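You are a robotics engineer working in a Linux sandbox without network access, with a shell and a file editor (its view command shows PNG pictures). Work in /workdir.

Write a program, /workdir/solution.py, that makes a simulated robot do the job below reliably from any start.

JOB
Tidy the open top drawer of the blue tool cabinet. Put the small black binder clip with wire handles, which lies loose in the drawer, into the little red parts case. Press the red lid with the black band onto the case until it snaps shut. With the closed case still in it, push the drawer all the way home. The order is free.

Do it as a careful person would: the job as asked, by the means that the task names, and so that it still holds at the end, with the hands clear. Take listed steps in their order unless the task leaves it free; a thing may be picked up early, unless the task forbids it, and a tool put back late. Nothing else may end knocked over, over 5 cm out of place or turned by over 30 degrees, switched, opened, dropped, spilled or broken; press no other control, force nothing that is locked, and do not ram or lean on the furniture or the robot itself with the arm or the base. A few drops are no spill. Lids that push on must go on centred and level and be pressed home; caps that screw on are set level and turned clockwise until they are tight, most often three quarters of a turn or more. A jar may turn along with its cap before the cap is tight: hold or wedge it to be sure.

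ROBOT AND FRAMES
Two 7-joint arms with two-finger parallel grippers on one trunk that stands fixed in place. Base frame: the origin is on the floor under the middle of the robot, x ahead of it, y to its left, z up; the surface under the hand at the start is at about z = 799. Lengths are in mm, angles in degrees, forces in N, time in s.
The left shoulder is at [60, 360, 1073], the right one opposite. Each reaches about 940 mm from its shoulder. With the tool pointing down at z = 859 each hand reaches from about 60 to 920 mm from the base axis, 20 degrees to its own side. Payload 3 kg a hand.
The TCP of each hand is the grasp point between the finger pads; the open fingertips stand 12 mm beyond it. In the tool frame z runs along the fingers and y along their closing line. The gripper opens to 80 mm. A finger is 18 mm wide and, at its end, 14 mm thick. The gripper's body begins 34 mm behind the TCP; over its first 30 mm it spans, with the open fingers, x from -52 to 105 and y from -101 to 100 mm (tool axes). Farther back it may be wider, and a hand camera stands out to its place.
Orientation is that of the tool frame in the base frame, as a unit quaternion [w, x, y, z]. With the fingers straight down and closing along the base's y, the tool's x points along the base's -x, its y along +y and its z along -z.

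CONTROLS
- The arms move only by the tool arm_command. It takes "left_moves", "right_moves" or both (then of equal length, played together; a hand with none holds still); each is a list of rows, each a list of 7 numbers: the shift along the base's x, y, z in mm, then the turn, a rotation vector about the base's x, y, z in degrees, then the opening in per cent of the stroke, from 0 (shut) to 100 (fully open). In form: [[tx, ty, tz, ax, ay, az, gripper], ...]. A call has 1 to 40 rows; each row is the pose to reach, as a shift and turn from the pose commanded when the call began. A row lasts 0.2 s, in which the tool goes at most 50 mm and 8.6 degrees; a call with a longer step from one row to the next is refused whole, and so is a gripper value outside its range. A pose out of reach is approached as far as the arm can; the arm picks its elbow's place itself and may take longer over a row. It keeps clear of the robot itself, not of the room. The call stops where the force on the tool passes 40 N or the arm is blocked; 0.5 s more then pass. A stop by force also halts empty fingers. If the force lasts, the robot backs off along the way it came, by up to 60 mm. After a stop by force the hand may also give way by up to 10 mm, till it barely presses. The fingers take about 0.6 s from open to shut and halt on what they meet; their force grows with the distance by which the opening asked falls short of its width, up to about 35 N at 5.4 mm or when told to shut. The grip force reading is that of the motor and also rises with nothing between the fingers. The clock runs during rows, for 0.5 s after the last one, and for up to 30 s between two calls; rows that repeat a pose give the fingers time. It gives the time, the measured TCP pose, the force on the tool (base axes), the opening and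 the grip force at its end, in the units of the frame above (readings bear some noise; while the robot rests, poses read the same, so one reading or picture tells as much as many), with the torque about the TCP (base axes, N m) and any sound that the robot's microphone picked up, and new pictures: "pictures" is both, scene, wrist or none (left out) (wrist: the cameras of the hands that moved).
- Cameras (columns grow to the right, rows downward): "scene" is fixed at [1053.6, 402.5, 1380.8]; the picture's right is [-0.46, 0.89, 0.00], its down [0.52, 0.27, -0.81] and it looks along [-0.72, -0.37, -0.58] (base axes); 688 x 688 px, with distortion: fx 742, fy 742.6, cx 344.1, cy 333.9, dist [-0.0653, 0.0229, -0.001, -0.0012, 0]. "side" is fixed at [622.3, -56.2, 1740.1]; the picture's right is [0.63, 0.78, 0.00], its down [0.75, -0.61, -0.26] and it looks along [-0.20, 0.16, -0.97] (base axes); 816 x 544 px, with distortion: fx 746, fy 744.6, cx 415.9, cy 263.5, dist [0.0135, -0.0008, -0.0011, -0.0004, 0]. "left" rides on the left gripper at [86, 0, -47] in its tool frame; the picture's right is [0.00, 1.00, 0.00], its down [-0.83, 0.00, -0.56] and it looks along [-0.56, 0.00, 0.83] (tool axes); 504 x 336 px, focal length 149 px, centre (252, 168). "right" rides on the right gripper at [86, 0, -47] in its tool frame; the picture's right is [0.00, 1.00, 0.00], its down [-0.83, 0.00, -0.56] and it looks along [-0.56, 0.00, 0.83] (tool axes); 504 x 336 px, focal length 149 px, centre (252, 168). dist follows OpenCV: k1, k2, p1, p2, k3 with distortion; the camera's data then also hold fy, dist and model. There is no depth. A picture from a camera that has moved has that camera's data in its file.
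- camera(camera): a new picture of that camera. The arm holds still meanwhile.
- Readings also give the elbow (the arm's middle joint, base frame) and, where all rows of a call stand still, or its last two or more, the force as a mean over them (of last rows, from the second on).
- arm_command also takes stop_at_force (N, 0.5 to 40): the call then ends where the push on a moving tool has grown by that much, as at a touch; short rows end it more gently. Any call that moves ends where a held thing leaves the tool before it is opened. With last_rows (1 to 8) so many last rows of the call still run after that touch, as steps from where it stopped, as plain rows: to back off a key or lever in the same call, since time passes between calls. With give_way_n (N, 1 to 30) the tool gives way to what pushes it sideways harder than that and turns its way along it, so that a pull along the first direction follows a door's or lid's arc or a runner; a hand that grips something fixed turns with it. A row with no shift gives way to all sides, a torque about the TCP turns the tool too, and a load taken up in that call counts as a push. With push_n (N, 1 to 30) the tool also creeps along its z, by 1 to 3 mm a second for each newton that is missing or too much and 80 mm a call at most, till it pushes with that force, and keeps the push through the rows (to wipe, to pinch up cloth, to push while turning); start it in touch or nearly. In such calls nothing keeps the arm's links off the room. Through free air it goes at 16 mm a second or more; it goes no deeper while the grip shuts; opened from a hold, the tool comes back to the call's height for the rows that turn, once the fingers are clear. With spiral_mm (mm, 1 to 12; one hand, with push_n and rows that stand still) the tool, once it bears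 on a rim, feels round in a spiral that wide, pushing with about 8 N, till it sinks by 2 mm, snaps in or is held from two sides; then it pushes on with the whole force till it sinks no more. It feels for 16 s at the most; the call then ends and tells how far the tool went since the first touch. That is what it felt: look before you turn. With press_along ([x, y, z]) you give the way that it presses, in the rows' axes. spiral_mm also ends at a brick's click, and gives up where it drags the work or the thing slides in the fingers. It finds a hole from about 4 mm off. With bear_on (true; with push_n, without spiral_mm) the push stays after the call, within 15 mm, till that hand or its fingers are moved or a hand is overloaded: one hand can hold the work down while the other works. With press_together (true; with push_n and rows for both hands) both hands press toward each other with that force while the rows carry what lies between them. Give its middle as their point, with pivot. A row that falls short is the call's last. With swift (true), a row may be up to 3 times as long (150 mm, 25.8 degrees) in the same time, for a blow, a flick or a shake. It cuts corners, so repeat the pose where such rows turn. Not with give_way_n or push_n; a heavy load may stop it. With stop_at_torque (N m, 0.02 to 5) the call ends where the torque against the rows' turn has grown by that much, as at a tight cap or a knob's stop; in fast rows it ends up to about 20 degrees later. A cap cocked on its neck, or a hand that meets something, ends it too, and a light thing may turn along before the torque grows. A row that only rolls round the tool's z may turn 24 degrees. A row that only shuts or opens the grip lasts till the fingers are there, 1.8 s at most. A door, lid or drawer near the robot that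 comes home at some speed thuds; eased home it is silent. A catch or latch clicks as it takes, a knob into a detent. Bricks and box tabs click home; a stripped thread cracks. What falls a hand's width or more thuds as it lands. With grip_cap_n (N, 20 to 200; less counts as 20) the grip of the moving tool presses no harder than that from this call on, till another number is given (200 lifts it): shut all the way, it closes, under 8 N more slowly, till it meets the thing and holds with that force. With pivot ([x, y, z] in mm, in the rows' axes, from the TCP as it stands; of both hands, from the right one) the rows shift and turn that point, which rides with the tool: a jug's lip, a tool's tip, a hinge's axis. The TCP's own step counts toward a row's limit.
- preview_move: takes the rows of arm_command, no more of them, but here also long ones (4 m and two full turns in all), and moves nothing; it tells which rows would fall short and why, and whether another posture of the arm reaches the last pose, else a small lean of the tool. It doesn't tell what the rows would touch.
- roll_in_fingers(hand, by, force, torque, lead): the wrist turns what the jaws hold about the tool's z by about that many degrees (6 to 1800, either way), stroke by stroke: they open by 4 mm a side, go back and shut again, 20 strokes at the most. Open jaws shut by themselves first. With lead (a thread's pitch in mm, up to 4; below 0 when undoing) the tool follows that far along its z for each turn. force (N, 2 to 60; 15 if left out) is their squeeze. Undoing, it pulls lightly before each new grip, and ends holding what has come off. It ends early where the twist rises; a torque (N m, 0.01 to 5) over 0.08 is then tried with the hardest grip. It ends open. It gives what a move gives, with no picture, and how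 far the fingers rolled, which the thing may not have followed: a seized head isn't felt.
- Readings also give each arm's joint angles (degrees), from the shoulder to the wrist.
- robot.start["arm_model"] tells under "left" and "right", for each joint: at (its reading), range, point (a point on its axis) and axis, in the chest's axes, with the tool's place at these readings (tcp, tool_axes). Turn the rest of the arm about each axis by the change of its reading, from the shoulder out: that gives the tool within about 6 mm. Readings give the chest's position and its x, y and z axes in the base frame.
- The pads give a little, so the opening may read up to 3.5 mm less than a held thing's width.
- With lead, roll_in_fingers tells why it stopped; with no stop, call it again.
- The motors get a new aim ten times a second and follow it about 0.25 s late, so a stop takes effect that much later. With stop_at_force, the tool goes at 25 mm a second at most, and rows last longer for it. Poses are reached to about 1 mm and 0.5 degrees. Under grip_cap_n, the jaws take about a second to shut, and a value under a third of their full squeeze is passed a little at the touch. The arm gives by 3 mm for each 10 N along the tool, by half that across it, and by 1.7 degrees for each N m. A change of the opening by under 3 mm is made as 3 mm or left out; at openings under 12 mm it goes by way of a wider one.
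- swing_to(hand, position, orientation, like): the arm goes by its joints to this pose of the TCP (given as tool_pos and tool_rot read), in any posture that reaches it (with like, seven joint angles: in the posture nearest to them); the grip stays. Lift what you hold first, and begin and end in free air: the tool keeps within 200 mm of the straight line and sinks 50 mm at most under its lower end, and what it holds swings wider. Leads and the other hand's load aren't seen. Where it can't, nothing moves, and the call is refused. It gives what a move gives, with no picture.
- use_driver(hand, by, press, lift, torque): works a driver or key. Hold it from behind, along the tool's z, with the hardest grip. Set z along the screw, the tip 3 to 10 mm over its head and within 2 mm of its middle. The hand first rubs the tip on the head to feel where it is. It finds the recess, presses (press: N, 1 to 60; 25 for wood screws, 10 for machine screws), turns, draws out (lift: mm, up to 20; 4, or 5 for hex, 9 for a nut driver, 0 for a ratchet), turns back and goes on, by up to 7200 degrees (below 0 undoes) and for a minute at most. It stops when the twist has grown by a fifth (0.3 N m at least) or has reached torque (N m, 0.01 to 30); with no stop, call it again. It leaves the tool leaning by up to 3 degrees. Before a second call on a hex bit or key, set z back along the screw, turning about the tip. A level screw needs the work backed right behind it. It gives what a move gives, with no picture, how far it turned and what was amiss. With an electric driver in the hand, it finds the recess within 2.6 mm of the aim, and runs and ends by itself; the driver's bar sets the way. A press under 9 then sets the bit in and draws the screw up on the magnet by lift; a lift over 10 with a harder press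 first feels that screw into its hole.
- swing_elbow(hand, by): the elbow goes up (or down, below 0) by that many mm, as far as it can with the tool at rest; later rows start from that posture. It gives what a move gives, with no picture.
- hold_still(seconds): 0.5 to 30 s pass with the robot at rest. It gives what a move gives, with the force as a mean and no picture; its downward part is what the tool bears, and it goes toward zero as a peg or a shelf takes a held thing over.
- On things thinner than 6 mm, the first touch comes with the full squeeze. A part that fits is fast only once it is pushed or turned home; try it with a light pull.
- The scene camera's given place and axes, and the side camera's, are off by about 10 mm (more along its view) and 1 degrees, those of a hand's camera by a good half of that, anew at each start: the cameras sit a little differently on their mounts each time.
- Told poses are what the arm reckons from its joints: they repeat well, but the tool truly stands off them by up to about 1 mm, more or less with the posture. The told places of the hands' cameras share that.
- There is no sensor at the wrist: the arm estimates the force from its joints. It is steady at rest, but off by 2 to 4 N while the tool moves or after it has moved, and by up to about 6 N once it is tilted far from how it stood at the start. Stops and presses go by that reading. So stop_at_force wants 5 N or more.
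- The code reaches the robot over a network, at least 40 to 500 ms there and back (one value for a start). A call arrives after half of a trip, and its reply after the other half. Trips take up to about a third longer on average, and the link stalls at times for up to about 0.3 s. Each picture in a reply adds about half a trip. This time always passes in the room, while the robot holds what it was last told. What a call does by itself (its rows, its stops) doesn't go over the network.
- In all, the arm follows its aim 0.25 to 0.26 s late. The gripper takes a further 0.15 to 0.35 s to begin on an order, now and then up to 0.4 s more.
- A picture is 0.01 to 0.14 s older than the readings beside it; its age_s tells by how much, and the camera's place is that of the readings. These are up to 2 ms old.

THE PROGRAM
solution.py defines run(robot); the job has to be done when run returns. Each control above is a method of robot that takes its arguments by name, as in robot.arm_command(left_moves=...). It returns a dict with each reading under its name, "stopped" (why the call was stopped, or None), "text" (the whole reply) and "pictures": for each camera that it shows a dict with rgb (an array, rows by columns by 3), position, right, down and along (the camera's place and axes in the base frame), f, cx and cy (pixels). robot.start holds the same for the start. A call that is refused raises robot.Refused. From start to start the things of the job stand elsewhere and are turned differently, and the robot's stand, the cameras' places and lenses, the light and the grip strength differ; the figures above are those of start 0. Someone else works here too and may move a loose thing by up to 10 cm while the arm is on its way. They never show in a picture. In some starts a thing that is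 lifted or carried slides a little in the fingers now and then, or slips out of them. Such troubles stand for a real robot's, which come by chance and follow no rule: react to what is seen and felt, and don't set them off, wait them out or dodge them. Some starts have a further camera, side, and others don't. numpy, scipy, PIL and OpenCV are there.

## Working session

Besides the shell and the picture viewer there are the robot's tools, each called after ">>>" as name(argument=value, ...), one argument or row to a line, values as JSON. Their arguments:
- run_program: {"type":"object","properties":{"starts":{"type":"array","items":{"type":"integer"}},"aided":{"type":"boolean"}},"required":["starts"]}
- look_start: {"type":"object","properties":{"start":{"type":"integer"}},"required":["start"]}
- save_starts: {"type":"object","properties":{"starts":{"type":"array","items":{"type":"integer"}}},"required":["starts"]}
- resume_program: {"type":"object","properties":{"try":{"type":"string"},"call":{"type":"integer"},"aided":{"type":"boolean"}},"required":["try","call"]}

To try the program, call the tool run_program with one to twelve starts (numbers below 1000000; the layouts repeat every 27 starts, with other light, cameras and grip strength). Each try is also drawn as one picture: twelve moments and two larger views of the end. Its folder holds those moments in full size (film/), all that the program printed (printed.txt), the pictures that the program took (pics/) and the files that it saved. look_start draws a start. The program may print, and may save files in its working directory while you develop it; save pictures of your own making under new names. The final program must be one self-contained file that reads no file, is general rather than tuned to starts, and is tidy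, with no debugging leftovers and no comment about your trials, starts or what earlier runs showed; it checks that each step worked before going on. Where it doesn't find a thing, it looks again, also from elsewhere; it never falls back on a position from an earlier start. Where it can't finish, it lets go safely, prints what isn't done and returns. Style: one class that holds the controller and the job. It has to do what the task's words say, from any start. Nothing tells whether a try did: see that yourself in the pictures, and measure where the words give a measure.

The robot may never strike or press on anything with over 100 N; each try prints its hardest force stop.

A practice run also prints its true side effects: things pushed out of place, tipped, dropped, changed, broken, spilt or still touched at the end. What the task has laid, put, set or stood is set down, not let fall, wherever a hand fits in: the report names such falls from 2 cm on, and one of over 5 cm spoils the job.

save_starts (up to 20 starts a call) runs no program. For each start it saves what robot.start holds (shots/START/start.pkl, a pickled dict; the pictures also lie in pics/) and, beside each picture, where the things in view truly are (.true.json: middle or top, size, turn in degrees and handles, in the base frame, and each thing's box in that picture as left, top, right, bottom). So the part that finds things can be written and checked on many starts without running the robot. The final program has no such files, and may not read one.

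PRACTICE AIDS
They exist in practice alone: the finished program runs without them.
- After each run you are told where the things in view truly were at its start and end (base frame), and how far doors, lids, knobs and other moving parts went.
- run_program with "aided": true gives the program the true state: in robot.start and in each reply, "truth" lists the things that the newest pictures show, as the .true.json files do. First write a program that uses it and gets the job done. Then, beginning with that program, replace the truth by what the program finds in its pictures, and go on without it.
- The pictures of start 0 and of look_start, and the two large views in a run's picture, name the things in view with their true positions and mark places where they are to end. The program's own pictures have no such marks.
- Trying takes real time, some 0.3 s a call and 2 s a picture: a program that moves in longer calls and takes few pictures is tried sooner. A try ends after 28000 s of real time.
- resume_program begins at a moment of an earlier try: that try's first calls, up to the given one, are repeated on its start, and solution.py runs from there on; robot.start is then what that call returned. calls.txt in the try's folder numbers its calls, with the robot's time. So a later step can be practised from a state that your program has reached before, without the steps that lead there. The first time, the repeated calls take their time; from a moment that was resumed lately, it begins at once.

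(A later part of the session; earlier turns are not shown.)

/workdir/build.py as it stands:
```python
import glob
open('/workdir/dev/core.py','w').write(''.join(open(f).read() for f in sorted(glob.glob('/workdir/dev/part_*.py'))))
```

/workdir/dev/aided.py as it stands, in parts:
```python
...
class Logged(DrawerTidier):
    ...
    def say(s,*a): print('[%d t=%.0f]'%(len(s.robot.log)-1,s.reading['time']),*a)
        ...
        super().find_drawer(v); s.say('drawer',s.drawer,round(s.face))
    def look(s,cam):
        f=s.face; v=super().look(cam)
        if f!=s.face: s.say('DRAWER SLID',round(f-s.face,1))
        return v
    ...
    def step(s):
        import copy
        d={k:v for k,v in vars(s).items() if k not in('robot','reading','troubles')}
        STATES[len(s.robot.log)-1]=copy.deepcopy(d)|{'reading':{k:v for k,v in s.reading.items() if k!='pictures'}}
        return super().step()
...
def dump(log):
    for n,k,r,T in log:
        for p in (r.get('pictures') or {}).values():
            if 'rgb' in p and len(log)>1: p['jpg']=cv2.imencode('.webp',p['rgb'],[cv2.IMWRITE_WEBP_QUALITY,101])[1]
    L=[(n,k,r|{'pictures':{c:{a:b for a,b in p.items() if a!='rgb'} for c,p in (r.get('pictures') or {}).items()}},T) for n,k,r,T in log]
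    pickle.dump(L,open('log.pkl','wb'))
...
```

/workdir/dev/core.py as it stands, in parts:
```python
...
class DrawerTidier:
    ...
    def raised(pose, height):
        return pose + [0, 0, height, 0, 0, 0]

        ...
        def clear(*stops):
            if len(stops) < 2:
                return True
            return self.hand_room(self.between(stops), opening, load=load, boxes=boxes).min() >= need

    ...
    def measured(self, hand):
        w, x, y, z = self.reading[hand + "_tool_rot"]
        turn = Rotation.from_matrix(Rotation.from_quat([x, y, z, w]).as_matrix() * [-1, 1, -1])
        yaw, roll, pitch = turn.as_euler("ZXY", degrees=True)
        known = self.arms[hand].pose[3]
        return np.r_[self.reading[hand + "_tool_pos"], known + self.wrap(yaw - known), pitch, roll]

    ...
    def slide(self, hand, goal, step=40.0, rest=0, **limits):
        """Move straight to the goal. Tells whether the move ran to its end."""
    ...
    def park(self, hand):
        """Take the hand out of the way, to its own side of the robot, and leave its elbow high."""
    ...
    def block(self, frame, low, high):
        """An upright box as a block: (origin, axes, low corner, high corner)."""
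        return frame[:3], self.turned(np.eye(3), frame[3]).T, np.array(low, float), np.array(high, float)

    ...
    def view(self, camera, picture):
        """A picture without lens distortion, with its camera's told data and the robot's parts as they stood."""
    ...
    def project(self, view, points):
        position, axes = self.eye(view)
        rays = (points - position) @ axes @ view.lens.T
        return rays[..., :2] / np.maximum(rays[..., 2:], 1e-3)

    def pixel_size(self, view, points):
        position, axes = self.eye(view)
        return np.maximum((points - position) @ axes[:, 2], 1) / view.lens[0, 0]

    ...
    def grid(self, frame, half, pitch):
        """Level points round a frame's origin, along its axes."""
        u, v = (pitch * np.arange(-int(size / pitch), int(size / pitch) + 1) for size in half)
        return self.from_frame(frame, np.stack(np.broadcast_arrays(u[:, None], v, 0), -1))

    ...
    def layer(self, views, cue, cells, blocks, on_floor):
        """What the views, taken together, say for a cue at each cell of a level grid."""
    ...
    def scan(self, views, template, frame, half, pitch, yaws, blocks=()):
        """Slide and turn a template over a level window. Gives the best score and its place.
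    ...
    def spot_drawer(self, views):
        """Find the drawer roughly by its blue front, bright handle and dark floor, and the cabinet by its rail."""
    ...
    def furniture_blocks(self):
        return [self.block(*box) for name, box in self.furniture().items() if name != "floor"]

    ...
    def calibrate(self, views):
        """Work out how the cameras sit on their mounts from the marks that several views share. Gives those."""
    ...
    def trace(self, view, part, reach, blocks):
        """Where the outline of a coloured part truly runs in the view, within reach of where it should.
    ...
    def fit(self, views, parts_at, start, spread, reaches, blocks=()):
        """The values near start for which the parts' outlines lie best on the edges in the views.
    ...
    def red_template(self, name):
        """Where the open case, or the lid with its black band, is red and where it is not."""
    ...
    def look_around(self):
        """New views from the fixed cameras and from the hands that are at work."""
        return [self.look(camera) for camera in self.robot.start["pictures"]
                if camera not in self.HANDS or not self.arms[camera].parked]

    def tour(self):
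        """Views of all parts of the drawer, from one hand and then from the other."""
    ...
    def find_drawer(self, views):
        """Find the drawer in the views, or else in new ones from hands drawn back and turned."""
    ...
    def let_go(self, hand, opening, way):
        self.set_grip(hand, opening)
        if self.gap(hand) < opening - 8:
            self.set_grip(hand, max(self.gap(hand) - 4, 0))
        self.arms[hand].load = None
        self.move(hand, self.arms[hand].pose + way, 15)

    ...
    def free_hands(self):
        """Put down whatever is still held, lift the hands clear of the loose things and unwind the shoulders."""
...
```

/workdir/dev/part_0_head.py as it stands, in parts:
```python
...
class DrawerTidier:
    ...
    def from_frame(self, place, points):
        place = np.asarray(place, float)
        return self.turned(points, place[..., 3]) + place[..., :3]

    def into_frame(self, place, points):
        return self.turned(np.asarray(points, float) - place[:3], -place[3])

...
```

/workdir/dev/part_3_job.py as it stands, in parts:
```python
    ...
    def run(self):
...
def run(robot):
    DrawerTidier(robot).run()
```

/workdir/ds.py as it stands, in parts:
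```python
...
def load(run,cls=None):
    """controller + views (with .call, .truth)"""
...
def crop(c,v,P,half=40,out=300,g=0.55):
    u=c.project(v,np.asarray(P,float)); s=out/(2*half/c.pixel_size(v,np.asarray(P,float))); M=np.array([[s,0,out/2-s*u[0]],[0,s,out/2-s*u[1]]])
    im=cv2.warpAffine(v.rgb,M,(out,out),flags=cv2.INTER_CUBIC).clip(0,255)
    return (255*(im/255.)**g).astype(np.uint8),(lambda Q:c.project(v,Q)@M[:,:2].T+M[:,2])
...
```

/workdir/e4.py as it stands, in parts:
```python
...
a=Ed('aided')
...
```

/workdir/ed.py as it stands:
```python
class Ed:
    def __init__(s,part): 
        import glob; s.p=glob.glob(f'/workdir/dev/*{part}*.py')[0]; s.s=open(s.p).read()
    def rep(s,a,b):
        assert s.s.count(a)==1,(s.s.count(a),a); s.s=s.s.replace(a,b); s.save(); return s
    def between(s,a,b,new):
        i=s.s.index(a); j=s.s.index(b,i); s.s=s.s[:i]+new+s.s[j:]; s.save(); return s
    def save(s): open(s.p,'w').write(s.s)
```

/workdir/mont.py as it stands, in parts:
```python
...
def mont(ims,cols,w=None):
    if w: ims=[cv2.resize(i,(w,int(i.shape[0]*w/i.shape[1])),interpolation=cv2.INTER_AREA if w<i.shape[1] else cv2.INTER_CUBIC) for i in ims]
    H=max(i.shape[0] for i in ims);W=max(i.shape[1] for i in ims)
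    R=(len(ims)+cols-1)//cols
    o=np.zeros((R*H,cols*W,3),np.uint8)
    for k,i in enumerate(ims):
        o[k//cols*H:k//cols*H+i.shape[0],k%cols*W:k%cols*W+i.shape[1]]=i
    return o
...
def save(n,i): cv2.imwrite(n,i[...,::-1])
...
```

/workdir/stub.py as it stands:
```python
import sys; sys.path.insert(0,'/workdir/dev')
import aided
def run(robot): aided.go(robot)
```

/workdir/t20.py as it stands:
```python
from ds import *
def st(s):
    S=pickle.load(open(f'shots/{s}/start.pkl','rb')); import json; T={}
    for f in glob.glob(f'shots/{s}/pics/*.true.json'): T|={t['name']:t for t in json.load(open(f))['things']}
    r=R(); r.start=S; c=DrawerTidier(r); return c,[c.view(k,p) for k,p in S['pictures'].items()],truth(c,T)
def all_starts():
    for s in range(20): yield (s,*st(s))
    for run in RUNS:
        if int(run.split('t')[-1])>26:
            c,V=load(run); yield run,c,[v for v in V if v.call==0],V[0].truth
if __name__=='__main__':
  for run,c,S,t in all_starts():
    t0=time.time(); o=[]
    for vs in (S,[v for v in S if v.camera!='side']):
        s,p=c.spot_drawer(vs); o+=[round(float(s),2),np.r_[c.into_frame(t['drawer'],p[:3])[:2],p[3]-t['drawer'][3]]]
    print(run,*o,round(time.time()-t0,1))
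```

```bash
cd /workdir; cat > t72.py <<'EOF'
"""rail-first + lateral alternatives"""
from fake import *
import os
from multiprocessing import Pool
KS=sorted(int(k) for k in os.listdir('shots') if os.path.exists(f'shots/{k}/start.pkl'))
def row(u, v, z, count): return [(u, a, z) for a in np.linspace(-v, v, count)]
mouth=row(-40,280,900,8)+row(-120,280,900,8)+row(-200,280,900,8)
rail=[("blue",.5,row(0,325,940,14)+row(0,325,964,14)),("blue",-.24,row(0,280,922,14)+row(0,230,990,14)),("blue",-.06,row(0,360,952,2)+row(0,390,952,2)),("light",-.1,mouth),("blue",-.1,mouth)]
front=[("blue",.4,row(-11,306,930,25)),("blue",-.15,row(-32,280,930,15)),("light",.45,row(-28,282,930,15)+row(-45,282,930,15)),("light",-.2,row(15,280,900,15))]
def spot(c,V):
    _,p=c.scan(V,rail,np.array([700.,0,0,0]),(400,500),8,range(-90,91,3))
    s,cab=c.scan(V,rail,p,(24,40),3,np.arange(-3,3.1,.5))
    f,c.drawer=c.scan(V,front,np.r_[c.from_frame(cab,(-.7*c.DEPTH,0,0)),cab[3]],(.3*c.DEPTH,0),3,[0])
    c.face=c.into_frame(c.drawer,cab[:3])[0]; return s,f
def parts(c,d,face):
    cab=np.r_[c.from_frame(d,(face,0,0)),d[3]]
    return [(c.block(d,*c.DRAWER["panel"]),0,c.BLUE),(c.block(d,*c.DRAWER["handle"]),0,c.LIGHT),(c.block(cab,*c.CABINET["rail"]),0,c.BLUE),
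            (c.block(d,(-8,-303,780),(400,303,901)),0,np.negative(c.LIGHT))]
def fitd(c,V,reaches):
    for reach in reaches:
        v,ag=c.fit(V,lambda v:parts(c,np.r_[v[:2],0,v[2]],v[3]),np.r_[c.drawer[[0,1,3]],c.face],(30,30,3,30),[reach],c.furniture_blocks())
        c.drawer,c.face=np.r_[v[:2],0,v[2]],v[3]
    return ag
def one(a):
    k,side=a
    c,V,t=st(k)
    if not side: V=[v for v in V if v.camera!='side']
    err=lambda: np.r_[c.into_frame(t['drawer'],c.drawer[:3])[:2],c.drawer[3]-t['drawer'][3],c.face-t['face']]
    spot(c,V); c.calibrate(V); s=spot(c,V); o={'k':k,'side':side,'s':s,'e0':err()}
    d0,f0=c.drawer.copy(),c.face
    prof={}
    offs=np.arange(-120,121,3); cells=c.from_frame(d0,np.stack(np.broadcast_arrays(0,offs,0),-1))
    for name,items in {'panel':("blue",[-11],315,930,1),'handle':("light",[-35],291,927,1),'rail':("blue",[f0],339,952,1),'side':("light",[40,100,160,220],303,900,-1)}.items():
        cue,us,half,z,sg=items; g=c.grid(np.r_[c.from_frame(d0,(150,0,z)),d0[3]],(240,540),3); l=c.layer(V,cue,g,c.furniture_blocks() if name=='side' else (),False)
        r=np.mean([l[int(round((u-150)/3))+80] for u in us],0); prof[name]=r
    o['prof']=prof; res=[]
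    t0=time.process_time()
    for off in range(-100,101,25):
        c.drawer,c.face=np.r_[c.from_frame(d0,(0,off,0)),d0[3]],f0; ag=fitd(c,V,(15,8,4)); res.append(np.r_[err(),ag.sum(),len(ag)])
    o['res']=np.array(res); o['t']=time.process_time()-t0
    return o
if __name__=='__main__':
    with Pool(2) as p: R_=p.map(one,[(k,s) for k in KS for s in (1,0)],chunksize=4)
    pickle.dump(R_,open('o72.pkl','wb'))
EOF
cat > t73.py <<'EOF'
import pickle,numpy as np
np.set_printoptions(precision=2,suppress=True,linewidth=170,legacy='1.25')
R=pickle.load(open('o72.pkl','rb')); tag=lambda r:f"{r['k']}{'' if r['side'] else 'n'}"
S=np.array([r['s'] for r in R]); E=np.array([r['e0'] for r in R]); print('scores',np.percentile(S,[0,2,10,50],axis=0).T,'\nerr',np.percentile(abs(E),[50,90,98,100],axis=0).T,np.mean([r['t'] for r in R]))
print([(tag(r),r['e0'].round(),round(r['s'][1],2)) for r in R if abs(r['e0'][[0,3]]).max()>20])
v=np.arange(-540,541,3); offs=np.arange(-120,121,3)
for names in (('panel','handle','rail'),('panel','handle','rail','side')):
  for ins in ((6,16),(6,15,24,33),(6,15,24,33,42,51,60)):
    M=[];Er=[]
    for r in R:
        sc=0
        for n in names:
            half,sg={'panel':(315,1),'handle':(291,1),'rail':(339,1),'side':(303,-1)}[n]
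            sc=sc+sum(sg*s*np.interp(offs+e*(half-s*i),v,r['prof'][n]) for s in(1,-1) for e in(1,-1) for i in ins)/len(ins)/2
        e=r['e0'][1]+offs; Er.append(e[sc.argmax()]); M.append(sc[abs(e)<18].max()-sc[abs(e)>30].max())
    M=np.array(M); print(len(names),len(ins),'err',np.percentile(np.abs(Er),[50,90,98,100]),[(tag(R[i]),round(M[i],2)) for i in M.argsort()[:5]])
M=[];Er=[];Sh=[]
for r in R:
    A=r['res']; good=abs(A[:,1])<15; Er.append(A[A[:,4].argmax(),:4]); Sh.append(A[A[:,4].argmax(),4:]); M.append((A[good,4].max() if good.any() else 0)-A[abs(A[:,1])>22,4].max())
M=np.array(M); Sh=np.array(Sh); print('multi',np.percentile(np.abs(Er),[50,90,98,100],axis=0).T,np.median(M),[(tag(R[i]),M[i]) for i in M.argsort()[:12]],np.percentile(Sh[:,0]/Sh[:,1],[0,10,50]))
EOF
time OMP_NUM_THREADS=1 timeout 575 python3 t72.py; python3 t73.py
```

```text
scores [[0.46 0.54 0.62 0.76]
 [0.27 0.41 0.56 0.76]] 
err [[ 5.1  10.1  14.1  18.15]
 [ 6.   16.38 23.66 29.69]
 [ 0.5   1.    1.5   3.  ]
 [ 3.6   9.6  15.6  18.6 ]] 0.9226371976833347
[]
3 2 err [ 3.33  9.37 36.62 64.63] [('26', -0.28), ('26n', -0.27), ('1084n', -0.21), ('23n', -0.21), ('296', -0.12)]
3 4 err [ 3.36 10.04 20.27 73.63] [('26n', -0.35), ('26', -0.24), ('1084n', -0.06), ('23n', 0.13), ('296', 0.26)]
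3 7 err [ 3.3  10.43 22.66 37.  ] [('1084n', -0.2), ('26', -0.14), ('23n', -0.08), ('13', -0.02), ('26n', -0.02)]
4 2 err [ 3.    7.95 15.14 64.63] [('26n', -0.4), ('26', -0.09), ('1084n', 0.34), ('107', 0.41), ('1085n', 0.41)]
4 4 err [ 3.    8.2  14.78 73.63] [('26n', -0.16), ('26', 0.06), ('1084n', 0.27), ('17n', 0.44), ('1112n', 0.51)]
4 7 err [ 3.    8.19 18.58 30.  ] [('1084n', -0.09), ('26', -0.07), ('26n', 0.06), ('13', 0.13), ('1112n', 0.16)]
multi [[ 2.25  5.81  8.15 13.52]
 [ 2.31  7.36 10.56 12.17]
 [ 0.15  0.37  0.48  0.58]
 [ 1.71  4.54  6.91 13.94]] 81.0 [('1132n', 3.0), ('215', 11.0), ('269', 14.0), ('215n', 17.0), ('10n', 28.0), ('269n', 30.0), ('1144n', 32.0), ('1088n', 36.0), ('323n', 37.0), ('1144', 37.0), ('1129n', 38.0), ('107', 42.0)] [0.43 0.58 0.71]
real	4m42.023s
user	9m6.802s
sys	0m7.922s
```

```bash
cd /workdir; cat > e5.py <<'EOF'
from ed import Ed
e=Ed('2_pictures')
e.between('    def spot_drawer(self, views):','    def furniture_blocks(self):','''    def spot_drawer(self, views):
        """Find the cabinet roughly by its blue top rail, then the drawer by its blue front and bright handle.

        Gives the scores of the rail and of the front.
        """
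        def rows(us, v, zs, count):
            return list(product(us, np.linspace(-v, v, count), zs))

        mouth = rows((-40, -120, -200), 280, [900], 8)
        rail = [("blue", 0.5, rows([0], 325, (940, 964), 14)),
                ("blue", -0.24, rows([0], 280, [922], 14) + rows([0], 230, [990], 14)),
                ("blue", -0.06, rows([0], 360, [952], 2) + rows([0], 390, [952], 2)),
                ("light", -0.1, mouth), ("blue", -0.1, mouth)]
        front = [("blue", 0.33, rows([-11], 306, [930], 25)), ("blue", -0.13, rows([-32], 280, [930], 15)),
                 ("light", 0.37, rows((-28, -45), 282, [930], 15)), ("light", -0.17, rows([15], 280, [900], 15))]
        _, cabinet = self.scan(views, rail, np.array([700.0, 0, 0, 0]), (400, 500), 8, range(-90, 91, 3))
        rail_score, cabinet = self.scan(views, rail, cabinet, (24, 40), 3, np.arange(-3, 3.1, 0.5))
        opened = np.r_[self.from_frame(cabinet, (-0.7 * self.DEPTH, 0, 0)), cabinet[3]]
        front_score, self.drawer = self.scan(views, front, opened, (0.3 * self.DEPTH, 0), 3, [0])
        self.face = self.into_frame(self.drawer, cabinet[:3])[0]
        return rail_score, front_score

''')
e.between('    def fit_drawer(self, views, reaches):','    def red_template(self, name):','''    def drawer_parts(self, values):
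        """The drawer's front, its handle, its dark body and the cabinet's top rail, for (x, y, yaw, face)."""
        drawer = np.r_[values[:2], 0, values[2]]
        cabinet = np.r_[self.from_frame(drawer, (values[3], 0, 0)), values[2]]
        return [(self.block(drawer, *self.DRAWER["panel"]), 0, self.BLUE),
                (self.block(drawer, *self.DRAWER["handle"]), 0, self.LIGHT),
                (self.block(drawer, *self.DRAWER_BODY), 0, np.negative(self.LIGHT)),
                (self.block(cabinet, *self.CABINET["rail"]), 0, self.BLUE)]

    def fit_drawer(self, views, reaches):
        """Fit the drawer's place to the edges in the views, from several starts along its width.

        Gives, for each of its parts, which points of the outline the views bear out.
        """
        def adopt(values):
            self.drawer, self.face = np.r_[values[:2], 0, values[2]], values[3]

        starts = [np.r_[self.from_frame(self.drawer, (0, across, 0))[:2], self.drawer[3], self.face]
                  for across in range(-60, 61, 20)]
        fits = []
        for values in starts:
            for reach in reaches:
                adopt(values)
                values, agreeing = self.fit(views, self.drawer_parts, values, (30, 30, 3, 30), [reach],
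                                            self.furniture_blocks())
            fits.append((agreeing.sum(), values))
        values = max(fits, key=itemgetter(0))[1]
        adopt(values)
        return [self.fit(views, lambda _: [part], np.zeros(1), 1, reaches[-1:], self.furniture_blocks())[1]
                for part in self.drawer_parts(values)]

''')
Ed('0_head').rep('''    CABINET = {
        "rail"''','''    DRAWER_BODY = ((-8, -303, 780), (400, 303, 901))
    CABINET = {
        "rail"''')
EOF
python3 e5.py; python3 build.py; cat > t74.py <<'EOF'
"""post-tour fit on logged runs: error, and per-part agreement at the fit and at wrong places"""
from fake import *
import os,re
from multiprocessing import Pool
RS=[os.path.basename(d) for p in ('036','039','041','043') for d in sorted(glob.glob(f'runs/{p}_*')) if os.path.exists(d+'/log.pkl')]
def shares(c,V,val):
    c.drawer,c.face=np.r_[val[:2],0,val[2]],val[3]
    return [c.fit(V,lambda _:[p],np.zeros(1),1,[4],c.furniture_blocks())[1] for p in c.drawer_parts(val)]
def one(run):
    c,V=load(run); t=V[0].truth
    m=re.findall(r'\[(\d+) t=\d+\] (?:found|NOT FOUND)',open(f'runs/{run}/log.txt').read()); n=int(m[0]) if m else 40
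    S=[v for v in V if v.call==0]; V=[v for v in V if v.call<=n][:len(S)+10]
    if run.startswith('041'): S=[v for v in S if v.camera!='side']; V=[v for v in V if v.camera!='side']
    err=lambda: np.r_[c.into_frame(t['drawer'],c.drawer[:3])[:2],c.drawer[3]-t['drawer'][3],c.face-t['face']]
    c.spot_drawer(S); c.calibrate(S); s=c.spot_drawer(S); a0=c.fit_drawer(S,(15,8,4)); e0=err()
    c.calibrate(V); t0=time.process_time(); a=c.fit_drawer(V,(15,8,4)); t0=time.process_time()-t0; e=err()
    val=np.r_[c.drawer[[0,1,3]],c.face]; d=c.drawer.copy(); W=[]
    for off in (-40,-20,-10,10,20,40): W.append(shares(c,V,np.r_[c.from_frame(d,(0,off,0))[:2],val[2:]])[2].mean())
    return run,len(V),e0,e,np.array([x.mean() for x in a]),np.array([len(x) for x in a]),max(W),t0,np.array([x.mean() if len(x) else 0 for x in a0])
if __name__=='__main__':
    with Pool(2) as p: R_=p.map(one,RS)
    np.set_printoptions(precision=2)
    for r in R_[-4:]: print(*r)
    for i,n in ((2,'e0'),(3,'e'),(4,'share'),(5,'count'),(6,'wrong side share'),(7,'t'),(8,'share0')):
        A=np.array([r[i] for r in R_]); print(n,'min',A.min(0),'mean',A.mean(0),'max',A.max(0))
EOF
time OMP_NUM_THREADS=1 timeout 575 python3 t74.py
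```

```text
041_start116 13 [-4.22 -2.03  0.79  2.33] [ 0.25 -0.26  0.16  0.64] [0.79 0.64 0.27 0.91] [188  87 165 141] 0.2727272727272727 1.802250579999992 [0.65 0.42 0.36 0.75]
041_start117 13 [-0.65  1.25 -0.32 -2.38] [ 1.03  2.32  0.14 -0.5 ] [0.89 0.75 0.36 0.96] [233 111 116 129] 0.2644628099173554 1.829153519000002 [0.75 0.62 0.19 0.93]
041_start118 13 [ 8.16  5.83 -0.29 -2.88] [ 0.    0.16 -0.09  0.65] [0.82 0.72 0.63 0.82] [198  43 150 172] 0.07432432432432433 1.8320639790000115 [0.73 0.7  0.31 0.57]
043_start26 14 [ 4.37  1.85 -0.33  1.29] [-0.25  0.18 -0.11  1.02] [0.88 0.82 0.58 0.89] [190  34 149 148] 0.07096774193548387 2.020825129000002 [0.97 0.93 0.74 0.9 ]
e0 min [-4.22 -6.18 -0.44 -5.43] mean [ 1.44  1.67 -0.01 -0.75] max [ 8.71 13.22  0.79  6.31]
e min [-0.6  -1.48 -0.21 -2.05] mean [ 0.73  0.91 -0.01 -0.05] max [2.48 4.53 0.17 1.98]
share min [0.54 0.37 0.16 0.68] mean [0.8  0.75 0.41 0.86] max [0.93 0.91 0.63 0.97]
count min [119  30 108 121] mean [234.63 110.83 157.07 160.27] max [302 172 201 197]
wrong side share min 0.07096774193548387 mean 0.1710154250013886 max 0.3015075376884422
t min 1.6969455490000005 mean 1.8751638104666672 max 2.068459409000006
share0 min [0.43 0.35 0.11 0.46] mean [0.78 0.7  0.44 0.73] max [0.97 0.98 0.85 0.93]
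real	1m27.152s
user	2m41.065s
sys	0m4.366s
```

```bash
cd /workdir; cat > t75.py <<'EOF'
from fake import *
ims=[]
for run in sys.argv[1:]:
    c,V=load(run); t=V[0].truth; V=V[:14]; c.drawer,c.face=t['drawer'].copy(),t['face']; c.calibrate(V)
    part=c.drawer_parts(np.r_[c.drawer[[0,1,3]],c.face])[2]; n=0
    for v in V:
        pts,px,out,miss=c.trace(v,part,8,c.furniture_blocks())
        P=pts@part[0][1].T+part[0][0]; d=((px-c.project(v,P))*out).sum(1)
        for sg in(1,-1):
            for z in (901,780):
                m=(abs(pts[:,1]-sg*303)<1)&(abs(pts[:,2]-z)<1)
                if m.sum()>3:
                    print(run[-3:],v.camera[:2],'cam v,z',c.into_frame(c.drawer,v.position)[1:].round(),sg,z,m.sum(),'px',np.median(d[m]).round(1),'mm',np.median(d[m]*c.pixel_size(v,P[m])).round(1))
                    if n<6 and v.camera in c.HANDS:
                        n+=1; im,f=crop(c,v,P[m][m.sum()//2],30,230,0.7)
                        for q in f(P[m]): cv2.circle(im,tuple(q.round().astype(int)),2,(0,255,0),-1)
                        ims.append(im)
save('viz/a.png',mont(ims,6))
EOF
python3 t75.py 041_start116 043_start26
```

```text
116 sc cam v,z [-537. 1381.] 1 901 14 px -1.6 mm -2.1
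116 ri cam v,z [ -76. 1151.] 1 901 14 px -1.4 mm -2.6
116 ri cam v,z [ -76. 1151.] -1 901 18 px -2.4 mm -4.4
116 le cam v,z [ 326. 1169.] 1 780 20 px -0.9 mm -2.3
116 le cam v,z [ 130. 1064.] 1 901 13 px -2.4 mm -2.7
116 le cam v,z [147. 997.] 1 901 8 px -3.1 mm -2.8
116 le cam v,z [  74. 1012.] -1 901 14 px -1.5 mm -3.1
116 ri cam v,z [-130. 1085.] -1 901 13 px -2.5 mm -3.4
116 ri cam v,z [ -65. 1038.] 1 901 7 px -1.9 mm -3.1
t26 sc cam v,z [-409. 1551.] -1 780 6 px 1.5 mm 1.4
t26 ri cam v,z [-203. 1149.] 1 901 7 px -0.9 mm -2.1
t26 ri cam v,z [-203. 1149.] -1 901 19 px -0.7 mm -1.2
t26 le cam v,z [ 281. 1186.] 1 901 15 px 0.6 mm 0.9
t26 si cam v,z [-101. 2071.] 1 901 13 px 0.3 mm 0.4
t26 le cam v,z [ 187. 1083.] 1 901 12 px -0.2 mm -0.3
t26 le cam v,z [188. 998.] 1 901 9 px -0.1 mm -0.1
t26 le cam v,z [236. 998.] 1 901 7 px -7.0 mm -3.9
t26 le cam v,z [ 123. 1037.] -1 901 9 px -0.6 mm -1.3
t26 ri cam v,z [ -74. 1084.] 1 901 4 px -3.0 mm -4.7
t26 ri cam v,z [ -74. 1084.] -1 901 17 px 0.1 mm 0.1
t26 ri cam v,z [  -9. 1038.] 1 901 12 px -1.0 mm -2.0
```

View /workdir/viz/a.png

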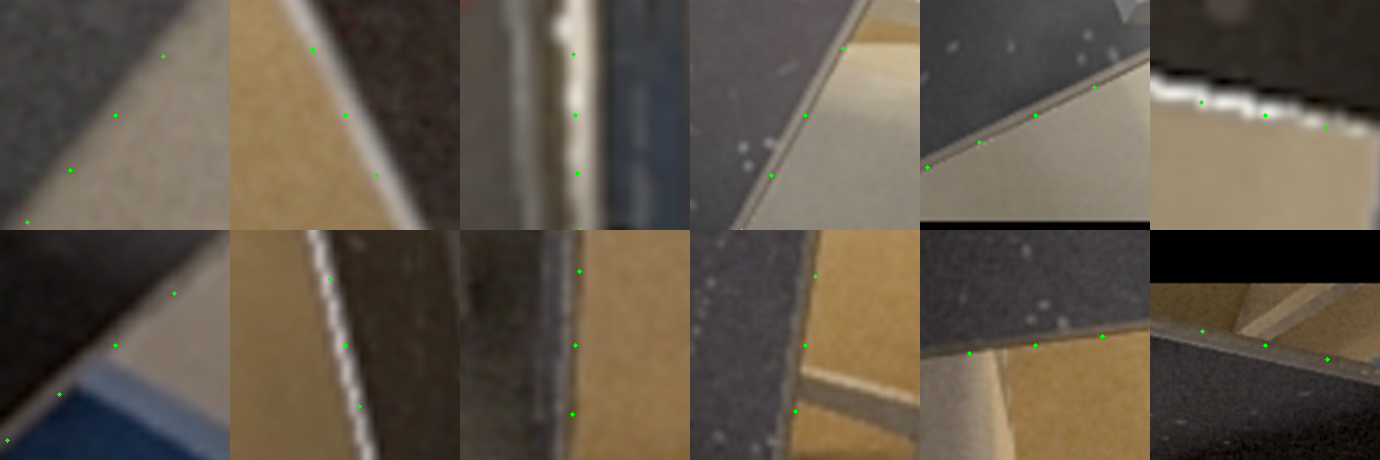

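```bash
cd /workdir; python3 - <<'EOF'
from ed import Ed
Ed('0_head').rep('''    DRAWER_BODY = ((-8, -303, 780), (400, 303, 901))
''','''    DRAWER_BODY = ((-8, -HALF_WIDTH, 780), (DEPTH, HALF_WIDTH, 901))  # all that looks dark of it
''')
EOF
python3 build.py; time OMP_NUM_THREADS=1 timeout 575 python3 t74.py
```

```text
041_start116 13 [-4.26 -0.67  0.75  2.37] [0.24 0.07 0.15 0.62] [0.77 0.64 0.65 0.91] [188  87 127 141] 0.16535433070866143 1.7949123899999933 [0.66 0.37 0.75 0.75]
041_start117 13 [-0.65  0.76 -0.3  -2.37] [ 1.02  1.53  0.16 -0.43] [0.89 0.77 0.64 0.95] [232 111 106 129] 0.07142857142857142 1.7755301790000004 [0.74 0.62 0.6  0.93]
041_start118 13 [ 8.1   2.43 -0.3  -3.12] [-0.02 -1.16 -0.08  0.72] [0.83 0.79 0.59 0.83] [197  43 152 173] 0.026490066225165563 1.8888634090000096 [0.78 0.7  0.4  0.55]
043_start26 14 [ 4.38  0.51 -0.24  1.28] [-0.24 -0.49 -0.09  1.  ] [0.9  0.88 0.57 0.89] [190  34 145 148] 0.06153846153846154 1.9910345100000058 [0.94 0.93 0.67 0.91]
e0 min [-4.26 -5.5  -0.42 -5.32] mean [ 1.43  1.08 -0.01 -0.75] max [ 8.71 11.91  0.75  6.51]
e min [-0.59 -2.3  -0.23 -2.15] mean [ 0.72  0.24 -0.01 -0.05] max [2.49 2.51 0.19 1.98]
share min [0.53 0.47 0.36 0.68] mean [0.8  0.77 0.62 0.87] max [0.91 0.96 0.84 0.97]
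count min [121  30  88 120] mean [234.8  110.87 143.53 160.4 ] max [302 172 186 197]
wrong side share min 0.02631578947368421 mean 0.08060171565770657 max 0.16535433070866143
t min 1.7755301790000004 mean 2.0488061837333347 max 2.3053146689999977
share0 min [0.44 0.29 0.22 0.52] mean [0.79 0.7  0.57 0.74] max [0.94 0.94 0.93 0.93]
real	1m36.056s
user	2m58.123s
sys	0m4.282s
```

```bash
cd /workdir; cat runs/*/log.txt | grep -a '!!\|Setback' | grep -av heard | sed 's/^ *\[[0-9]*\] !! //; s/-\?[0-9][0-9.]*/N/g' | cut -c1-170 | sort | uniq -c | sort -rn | head -24; cat runs/042_*/printed.txt | grep -a Setback | sed 's/-\?[0-9][0-9.]*/N/g' | cut -c1-260| sort | uniq -c
```

```text
     31 Setback: the clip is no longer where it was
     21 Setback: the case is nowhere to be seen
     21 Setback: no hand can get at the clip
     19 stopped in row N (left hand): the force on the tool passed its limit at N N (the readings are from after the stop); the commanded
     15 Setback: the left hand was stopped: stopped in row N (left hand): the force on the tool passed its limit at N N (the readings are from after the stop); the commanded pose
     14 stopped in row N (left hand): the held thing left the tool; the commanded pose is now the measured one
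     12 Setback: the lid is nowhere to be seen
      9 Setback: the left hand was stopped: stopped in row N (left hand): the held thing left the tool; the commanded pose is now the measured one
      8 Setback: there is no way to move the case to a place with more room
      7 Setback: the right hand fell short of its goal
      6 Setback: no clear way to park the left hand
      5 stopped in row N (right hand): the held thing left the tool; the commanded pose is now the measured one
      5 Setback: the case cannot be brought back to its place
      5 Setback: no hand can push the drawer home
      4 Setback: the right hand was stopped: stopped in row N (right hand): the held thing left the tool; the commanded pose is now the measured one
      4 Setback: the clip is nowhere to be seen
      3 the right forearm leant on something, up to N N
      3 Setback: the lid does not lie flat
      3 Setback: the clip was not gripped properly
      3 Setback: the case is no longer where it was
      3 Setback: no clear way to park the right hand
      2 stopped in row N (right hand): the force on the tool passed its limit at N N (the readings are from after the stop); the commande
      2 Setback: the right hand was stopped: stopped in row N (right hand): the force on the tool passed its limit at N N (the readings are from after the stop); the commanded po
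      2 Setback: the lid is no longer where it was
      5 Setback: the left hand fell short of its goal
      6 Setback: the left hand was stopped: stopped in row N (left hand): the force on the tool passed its limit at N N (the readings are from after the stop); the commanded pose is now the measured one
      3 Setback: the left hand was stopped: stopped in row N (left hand): the held thing left the tool; the commanded pose is now the measured one
      4 Setback: the right hand fell short of its goal
      3 Setback: the right hand was stopped: stopped in row N (right hand): the force on the tool passed its limit at N N (the readings are from after the stop); the commanded pose is now the measured one
```

```bash
cd /workdir; cat > t76.py <<'EOF'
from fake import *
import os
from multiprocessing import Pool
KS=sorted(int(k) for k in os.listdir('shots') if os.path.exists(f'shots/{k}/start.pkl'))
def one(a):
    k,side=a
    c,V,t=st(k)
    if not side: V=[v for v in V if v.camera!='side']
    c.spot_drawer(V); c.calibrate(V); s=c.spot_drawer(V); a=c.fit_drawer(V,(15,8,4))
    e=np.r_[c.into_frame(t['drawer'],c.drawer[:3])[:2],c.drawer[3]-t['drawer'][3],c.face-t['face']]
    P=np.r_[c.arms['left'].pose,c.arms['right'].pose]
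    return k,side,np.array(s),e,np.array([x.sum() for x in a]),np.array([len(x) for x in a]),P
if __name__=='__main__':
    with Pool(2) as p: R_=p.map(one,[(k,s) for k in KS for s in (1,0)],chunksize=4)
    pickle.dump(R_,open('o76.pkl','wb')); np.set_printoptions(precision=2)
    S,E,A,N,P=(np.array([r[i] for r in R_]) for i in (2,3,4,5,6)); Q=A/(N+10)
    for n,X in (('score',S),('agree',A),('share',Q)): print(n,np.percentile(X,[0,2,10,50],axis=0).T.tolist().__repr__()[:0],*np.percentile(X,[0,2,10,50],axis=0).T)
    print('err',*np.percentile(abs(E),[50,90,98,100],axis=0).T); print(P.min(0),P.max(0))
    for i in Q.min(1).argsort()[:14]: print(R_[i][0],R_[i][1],S[i],E[i].round(),A[i],N[i])
EOF
time OMP_NUM_THREADS=1 timeout 575 python3 t76.py
```

```text
score  [0.46 0.54 0.62 0.76] [0.23 0.34 0.47 0.63]
agree  [ 4. 17. 36. 93.] [ 0.    6.56 23.   63.  ] [ 4.    8.56 22.   42.  ] [14.   40.68 60.   87.  ]
share  [0.26 0.36 0.57 0.74] [0.   0.19 0.41 0.63] [0.06 0.15 0.34 0.52] [0.22 0.48 0.62 0.76]
err [ 2.26  5.81  8.12 13.39] [ 2.2   5.72  8.6  11.87] [0.15 0.36 0.49 0.58] [ 1.74  4.58  6.86 13.54]
[ 405.4   121.9  1084.2    -0.34   -0.11   -0.23  364.1  -388.   1087.4    -0.23   -0.34   -0.23] [ 645.6   411.1  1192.8     0.23    0.23    0.11  671.    -41.   1193.8     0.34    0.23    0.23]
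10 0 [0.7  0.58] [ 13.  -2.   0. -14.] [23.  0. 55. 75.] [71 19 76 84]
1117 0 [0.69 0.27] [-2.  2.  0. -4.] [27.  0. 36. 72.] [ 31   0  59 112]
25 0 [0.76 0.74] [ 1. -3.  0. -2.] [61.  1.  4. 72.] [88 23 53 87]
1159 0 [0.67 0.46] [ 1.  0.  0. -2.] [53.  3. 22. 69.] [119  42  72 116]
25 1 [0.74 0.67] [ 1. -2.  0. -2.] [79. 39.  5. 99.] [113  52  59 129]
0 0 [0.66 0.54] [ 1.  2. -0. -4.] [99. 59.  5. 70.] [136  95  45  79]
17 0 [0.52 0.49] [ 3.  2. -0. -3.] [105.  74.   5.  49.] [131 106  45  58]
1119 0 [0.62 0.75] [-1.  5. -0. -3.] [126.  74.   7.  64.] [139 102  51  82]
1128 0 [0.69 0.56] [-4.  3.  0. -3.] [97. 63.  9. 65.] [119  80  46  94]
296 0 [0.81 0.51] [ 1.  2.  0. -1.] [71.  7. 49. 80.] [76 28 82 95]
1 0 [0.73 0.56] [ 4.  7.  0. -5.] [87. 57. 10. 75.] [124  79  43  86]
1 1 [0.73 0.59] [ 3.  4.  0. -3.] [132.  81.  13.  96.] [174 105  58 112]
242 0 [0.83 0.47] [-1.  1. -0.  0.] [57. 10. 35. 94.] [ 62  41  66 110]
20 0 [0.81 0.47] [ 3.  2. -0. -2.] [77.  8. 22. 91.] [ 97  29  45 106]
real	5m38.491s
user	10m37.971s
sys	0m10.050s
```

```bash
cd /workdir; cat > e6.py <<'EOF'
from ed import Ed
e=Ed('2_pictures')
e.rep('''        """Find the cabinet roughly by its blue top rail, then the drawer by its blue front and bright handle.

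        Gives the scores of the rail and of the front.
        """
''','''        """Find the cabinet roughly by its blue top rail, then the drawer by its blue front and bright handle."""
''')
e.rep('rail_score, cabinet = self.scan','_, cabinet = self.scan').rep('front_score, self.drawer = self.scan','_, self.drawer = self.scan').rep('''        return rail_score, front_score
''','')
e.between('    def fit_drawer(self, views, reaches):','    def red_template(self, name):','''    def fit_drawer(self, views):
        """Fit the drawer's place to the edges in the views, from several starts along its width.

        Gives, for each of its parts, the share of the outline that the views bear out.
        """
        def adopt(values):
            self.drawer, self.face = np.r_[values[:2], 0, values[2]], values[3]

        starts = [np.r_[self.from_frame(self.drawer, (0, across, 0))[:2], self.drawer[3], self.face]
                  for across in range(-60, 61, 20)]
        fits = []
        for values in starts:
            for reach in (15, 8, 4):
                adopt(values)
                values, agreeing = self.fit(views, self.drawer_parts, values, (30, 30, 3, 30), [reach],
                                            self.furniture_blocks())
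            fits.append((agreeing.sum(), values))
        values = max(fits, key=itemgetter(0))[1]
        adopt(values)
        checks = [self.fit(views, lambda _: [part], [0], 1, [4], self.furniture_blocks())[1]
                  for part in self.drawer_parts(values)]
        return np.array([agreeing.sum() / (len(agreeing) + 10) for agreeing in checks])

''')
e=Ed('2_see')
e.between('    def find_drawer(self, views):','        for count in range(first','''    def find_drawer(self, views):
        """Find the drawer in the views. While a part of it is in doubt, draw the hands back and look again."""
        while True:
            self.spot_drawer(views)
            self.calibrate(views)
            self.spot_drawer(views)
            shares = self.fit_drawer(views)
            if shares.min() > self.SURE["drawer"] or not self.steps_back:
                break
            change = self.steps_back.pop(0)
            for hand, arm in self.arms.items():
                self.slide(hand, arm.pose + change, stop_at_force=8)
            views += self.look_around()
        if np.median(shares) < 1.5 * self.SURE["drawer"]:
            raise RuntimeError("the drawer is nowhere to be seen")
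        self.steps_back.clear()

    def survey(self):
        """Measure the drawer, the cameras and the things, and note where the case stands at first."""
        views = self.overview
        self.find_drawer(views)
        views += self.tour()
        self.marks = self.calibrate(views)
        if self.fit_drawer(views).min() < self.SURE["drawer"]:
            raise RuntimeError("the drawer does not lie where it was expected")
''')
e.rep('for count in range(first, len(views) + 1):','for count in range(len(self.robot.start["pictures"]), len(views) + 1):')
e=Ed('0_head')
e.rep('SURE = {"case"','SURE = {"drawer": 0.2, "case"')
e.rep('''
    # The robot.
''','''    # How the hands draw back from where they start, step by step, if they do not see enough of the drawer.
    STEPS_BACK = ((-110, 0, 0, 0, 20, 0), (-50, 0, 40, 25, 0, 0))

    # The robot.
''')
e.rep('''        self.drawer = np.zeros(4)
''','''        self.overview = [self.view(camera, picture) for camera, picture in robot.start["pictures"].items()]
        self.steps_back = list(self.STEPS_BACK)
        self.drawer = np.zeros(4)
''')
e.rep('''        self.draws = 0
''','''        self.draws = 0
        self.knocks = 0
''')
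e=Ed('1_robot')
e.between('''        """Move straight through free air; anything in the way is a setback."""''','''        error = self.measured(hand) - goal''','''        """Move straight through free air. Anything in the way is a setback, from which the hand backs off."""
        arm, start = self.arms[hand], self.arms[hand].pose
        if not self.slide(hand, goal, step, **limits):
            if "held thing" in self.reading["stopped"]:
                raise RuntimeError(f"what the {hand} hand held has slipped out")
            self.knocks += 1
            self.slide(hand, self.between([arm.pose, start], step=25, turn=8)[0], 10)
            self.look_around()
            raise RuntimeError(f"the {hand} hand met something in its way")
''')
e.rep('''            self.arms[hand].pose = self.measured(hand)
            raise RuntimeError(f"the {hand} hand fell short''','''            arm.pose = self.measured(hand)
            raise RuntimeError(f"the {hand} hand fell short''')
e=Ed('3_job')
e.between('''            self.free_hands()
            for hand in self.HANDS:
                self.park(hand)''','''    def run(self):''','''            self.free_hands()
        for hand, arm in self.arms.items():
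            with suppress(*self.troubles):
                if arm.load is not None:
                    self.slide(hand, self.raised(arm.pose, self.FLOOR - arm.pose[2]), stop_at_force=6)
                    self.let_go(hand, self.held[1].opening, self.raised(np.zeros(6), 50))
                self.park(hand)

''')
e.rep('''if self.done["drawer"] or max(setbacks.values(), default=0) > 4:''','''if self.done["drawer"] or self.knocks > 2 or max(setbacks.values(), default=0) > 4:''')
EOF
python3 e6.py; python3 - <<'EOF'
s=open('/workdir/dev/aided.py').read()
s=s.replace("""    def look(s,cam):""","""    def fit_drawer(s,v):
        r=super().fit_drawer(v); t=s.robot.T.get('top tool cabinet drawer'); e=''
        if t: e=s.into_frame(np.r_[t['centre'][:2],0,s.drawer[3]],s.drawer[:3])[:2]+(103,0)
        s.say('shares',len(v),(100*r).round().astype(int),'err',e,round(s.face)); return r
    def look(s,cam):""")
s=s.replace("not in('robot','reading','troubles')","not in('robot','reading','troubles','overview')")
open('/workdir/dev/aided.py','w').write(s)
EOF
python3 build.py; awk 'length>120' dev/core.py; python3 -m pyflakes dev/core.py 2>&1 | head; grep -a "stopped\|short" runs/043_start26/log.txt | cut -c1-200 | head -5; grep -rn "held" runs/039_start*/log.txt | head -3 | cut -c1-200; cp stub.py solution.py; python3 - <<'EOF'
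import pickle,numpy as np
R=pickle.load(open('/workdir/o76.pkl','rb'))
print([(r[0],r[1]) for r in R if (r[4]/(r[5]+10)).min()<=0.2])
EOF
```

```text
python3.13: No module named pyflakes
Setback: the right hand fell short of its goal
Setback: the right hand fell short of its goal
   [41] !! stopped in row 7 (right hand): the force on the tool passed its limit at 40 N (the readings are from after the stop); the commande
Setback: the right hand was stopped: stopped in row 7 (right hand): the force on the tool passed its limit at 40 N (the readings are from after the stop); the commanded pose is now the measured one
Setback: the left hand fell short of its goal
[(0, 0), (1, 1), (1, 0), (10, 0), (17, 0), (25, 1), (25, 0), (242, 0), (296, 0), (1117, 0), (1119, 0), (1128, 0), (1159, 0)]
```

>>> run_program(
  starts=[26,350,1,25],
  aided=true,
)

```text
start 26: the program ran to its end; ended at 271 s after 119 calls; force stops 0; side effects: none; picture: runs/049_start26/film.png
truly, at the start (base frame, mm): binder clip middle [435.0, 208.0, 807.0], turned 91.0 degrees; red fuse case middle [413.0, -10.0, 819.0], turned 41.0 degrees; top tool cabinet drawer middle [401.0, -50.0, 841.0], slid to 330.0 (shut 0.0, open 375.0); lab oven heat dial middle [599.0, -210.0, 1032.0], turned to -0.0 degrees (shut 0.0, open 270.0); fuse case lid middle [430.0, -200.0, 806.0], turned 90.0 degrees; lab oven door middle [616.0, -53.0, 1315.0], turned to 0.0 degrees (shut 0.0, open 110.0)
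truly, at the end (base frame, mm): binder clip middle [760.0, -15.0, 811.0], turned 130.0 degrees; red fuse case middle [756.0, -11.0, 819.0], turned 41.0 degrees; top tool cabinet drawer middle [731.0, -50.0, 841.0], slid to -0.0 (shut 0.0, open 375.0); fuse case lid middle [756.0, -11.0, 846.0], turned 41.0 degrees; lab oven heat dial middle [599.0, -210.0, 1032.0], turned to -0.0 degrees (shut 0.0, open 270.0); second tool cabinet drawer middle [731.0, -50.0, 694.0], slid to 0.0 (shut 0.0, open 375.0); lab oven door middle [616.0, -53.0, 1315.0], turned to 0.0 degrees (shut 0.0, open 110.0); third tool cabinet drawer middle [731.0, -50.0, 547.0], slid to 0.0 (shut 0.0, open 375.0)
truly, parts that move: top tool cabinet drawer slides from 0 (shut) to 375 (open) mm: 330 at the start, -0 to 330 on the way, -0 at the end; lab oven heat dial turns from 0 (shut) to 270 (open) degrees: -0 at the start, -0 to -0 on the way, -0 at the end; lab oven door turns from 0 (shut) to 110 (open) degrees: 0 at the start, 0 to 0 on the way, 0 at the end; second tool cabinet drawer slides from 0 (shut) to 375 (open) mm: 0 at the start, 0 to 0 on the way, 0 at the end; third tool cabinet drawer slides from 0 (shut) to 375 (open) mm: 0 at the start, 0 to 0 on the way, 0 at the end
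The job is done. | setbacks 0 leant 0 cpu 35 s

start 350: the program ran to its end; ended at 215 s after 117 calls; force stops 0; side effects: none; picture: runs/049_start350/film.png
truly, at the start (base frame, mm): binder clip middle [435.0, 208.0, 807.0], turned 91.0 degrees; red fuse case middle [413.0, -10.0, 819.0], turned 41.0 degrees; top tool cabinet drawer middle [401.0, -50.0, 841.0], slid to 330.0 (shut 0.0, open 375.0); lab oven heat dial middle [599.0, -210.0, 1032.0], turned to -0.0 degrees (shut 0.0, open 270.0); fuse case lid middle [430.0, -200.0, 806.0], turned 90.0 degrees; lab oven door middle [616.0, -53.0, 1315.0], turned to 0.0 degrees (shut 0.0, open 110.0)
truly, at the end (base frame, mm): red fuse case middle [754.0, -7.0, 819.0], turned 41.0 degrees; top tool cabinet drawer middle [731.0, -50.0, 841.0], slid to 0.0 (shut 0.0, open 375.0); lab oven heat dial middle [599.0, -210.0, 1032.0], turned to -0.0 degrees (shut 0.0, open 270.0); fuse case lid middle [754.0, -7.0, 846.0], turned 40.0 degrees; second tool cabinet drawer middle [731.0, -50.0, 694.0], slid to 0.0 (shut 0.0, open 375.0); lab oven door middle [616.0, -53.0, 1315.0], turned to 0.0 degrees (shut 0.0, open 110.0); third tool cabinet drawer middle [731.0, -50.0, 547.0], slid to 0.0 (shut 0.0, open 375.0)
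truly, parts that move: top tool cabinet drawer slides from 0 (shut) to 375 (open) mm: 330 at the start, -0 to 330 on the way, 0 at the end; lab oven heat dial turns from 0 (shut) to 270 (open) degrees: -0 at the start, -0 to -0 on the way, -0 at the end; lab oven door turns from 0 (shut) to 110 (open) degrees: 0 at the start, 0 to 0 on the way, 0 at the end; second tool cabinet drawer slides from 0 (shut) to 375 (open) mm: 0 at the start, 0 to 0 on the way, 0 at the end; third tool cabinet drawer slides from 0 (shut) to 375 (open) mm: 0 at the start, 0 to 0 on the way, 0 at the end
The job is done. | setbacks 0 leant 0 cpu 35 s

start 1: the program ran to its end; ended at 365 s after 179 calls; force stops 0; side effects: none; picture: runs/049_start1/film.png
truly, at the start (base frame, mm): binder clip middle [626.0, 161.0, 807.0], turned 132.0 degrees; red fuse case middle [537.0, -120.0, 819.0], turned -138.0 degrees; top tool cabinet drawer middle [531.0, 35.0, 841.0], slid to 330.0 (shut 0.0, open 375.0); lab oven heat dial middle [558.0, -218.0, 1032.0], turned to -0.0 degrees (shut 0.0, open 270.0); lab oven door middle [681.0, -120.0, 1315.0], turned to 0.0 degrees (shut 0.0, open 110.0); fuse case lid middle [445.0, -92.0, 806.0], turned 45.0 degrees
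truly, at the end (base frame, mm): red fuse case middle [780.0, -365.0, 819.0], turned -137.0 degrees; top tool cabinet drawer middle [764.0, -199.0, 841.0], slid to 0.0 (shut 0.0, open 375.0); lab oven heat dial middle [558.0, -218.0, 1032.0], turned to -0.0 degrees (shut 0.0, open 270.0); second tool cabinet drawer middle [764.0, -199.0, 694.0], slid to 0.0 (shut 0.0, open 375.0); fuse case lid middle [780.0, -365.0, 846.0], turned 43.0 degrees; lab oven door middle [681.0, -120.0, 1315.0], turned to 0.0 degrees (shut 0.0, open 110.0); third tool cabinet drawer middle [764.0, -199.0, 547.0], slid to 0.0 (shut 0.0, open 375.0)
truly, parts that move: top tool cabinet drawer slides from 0 (shut) to 375 (open) mm: 330 at the start, -0 to 370.3 on the way, 0 at the end; lab oven heat dial turns from 0 (shut) to 270 (open) degrees: -0 at the start, -0 to -0 on the way, -0 at the end; lab oven door turns from 0 (shut) to 110 (open) degrees: 0 at the start, 0 to 0 on the way, 0 at the end; second tool cabinet drawer slides from 0 (shut) to 375 (open) mm: 0 at the start, 0 to 0 on the way, 0 at the end; third tool cabinet drawer slides from 0 (shut) to 375 (open) mm: 0 at the start, 0 to 0 on the way, 0 at the end
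The job is done. | setbacks 1 leant 0 cpu 65 s

start 25: the program ran to its end; ended at 276 s after 129 calls; force stops 0; side effects: none; picture: runs/049_start25/film.png
truly, at the start (base frame, mm): binder clip middle [609.0, 89.0, 807.0], turned -28.0 degrees; red fuse case middle [562.0, -155.0, 819.0], turned 80.0 degrees; top tool cabinet drawer middle [451.0, 0.0, 841.0], slid to 330.0 (shut 0.0, open 375.0); lab oven heat dial middle [649.0, -160.0, 1032.0], turned to -0.0 degrees (shut 0.0, open 270.0); lab oven door middle [666.0, -3.0, 1315.0], turned to 0.0 degrees (shut 0.0, open 110.0); fuse case lid middle [480.0, -150.0, 806.0], turned 90.0 degrees
truly, at the end (base frame, mm): red fuse case middle [893.0, -155.0, 819.0], turned 79.0 degrees; top tool cabinet drawer middle [781.0, 0.0, 841.0], slid to 0.0 (shut 0.0, open 375.0); lab oven heat dial middle [649.0, -160.0, 1032.0], turned to -0.0 degrees (shut 0.0, open 270.0); second tool cabinet drawer middle [781.0, 0.0, 694.0], slid to 0.0 (shut 0.0, open 375.0); fuse case lid middle [893.0, -155.0, 846.0], turned 80.0 degrees; lab oven door middle [666.0, -3.0, 1315.0], turned to 0.0 degrees (shut 0.0, open 110.0); third tool cabinet drawer middle [781.0, 0.0, 547.0], slid to 0.0 (shut 0.0, open 375.0)
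truly, parts that move: top tool cabinet drawer slides from 0 (shut) to 375 (open) mm: 330 at the start, 0 to 371 on the way, 0 at the end; lab oven heat dial turns from 0 (shut) to 270 (open) degrees: -0 at the start, -0 to -0 on the way, -0 at the end; lab oven door turns from 0 (shut) to 110 (open) degrees: 0 at the start, 0 to 0 on the way, 0 at the end; second tool cabinet drawer slides from 0 (shut) to 375 (open) mm: 0 at the start, 0 to 0 on the way, 0 at the end; third tool cabinet drawer slides from 0 (shut) to 375 (open) mm: 0 at the start, 0 to 0 on the way, 0 at the end
The job is done. | setbacks 0 leant 0 cpu 41 s
```

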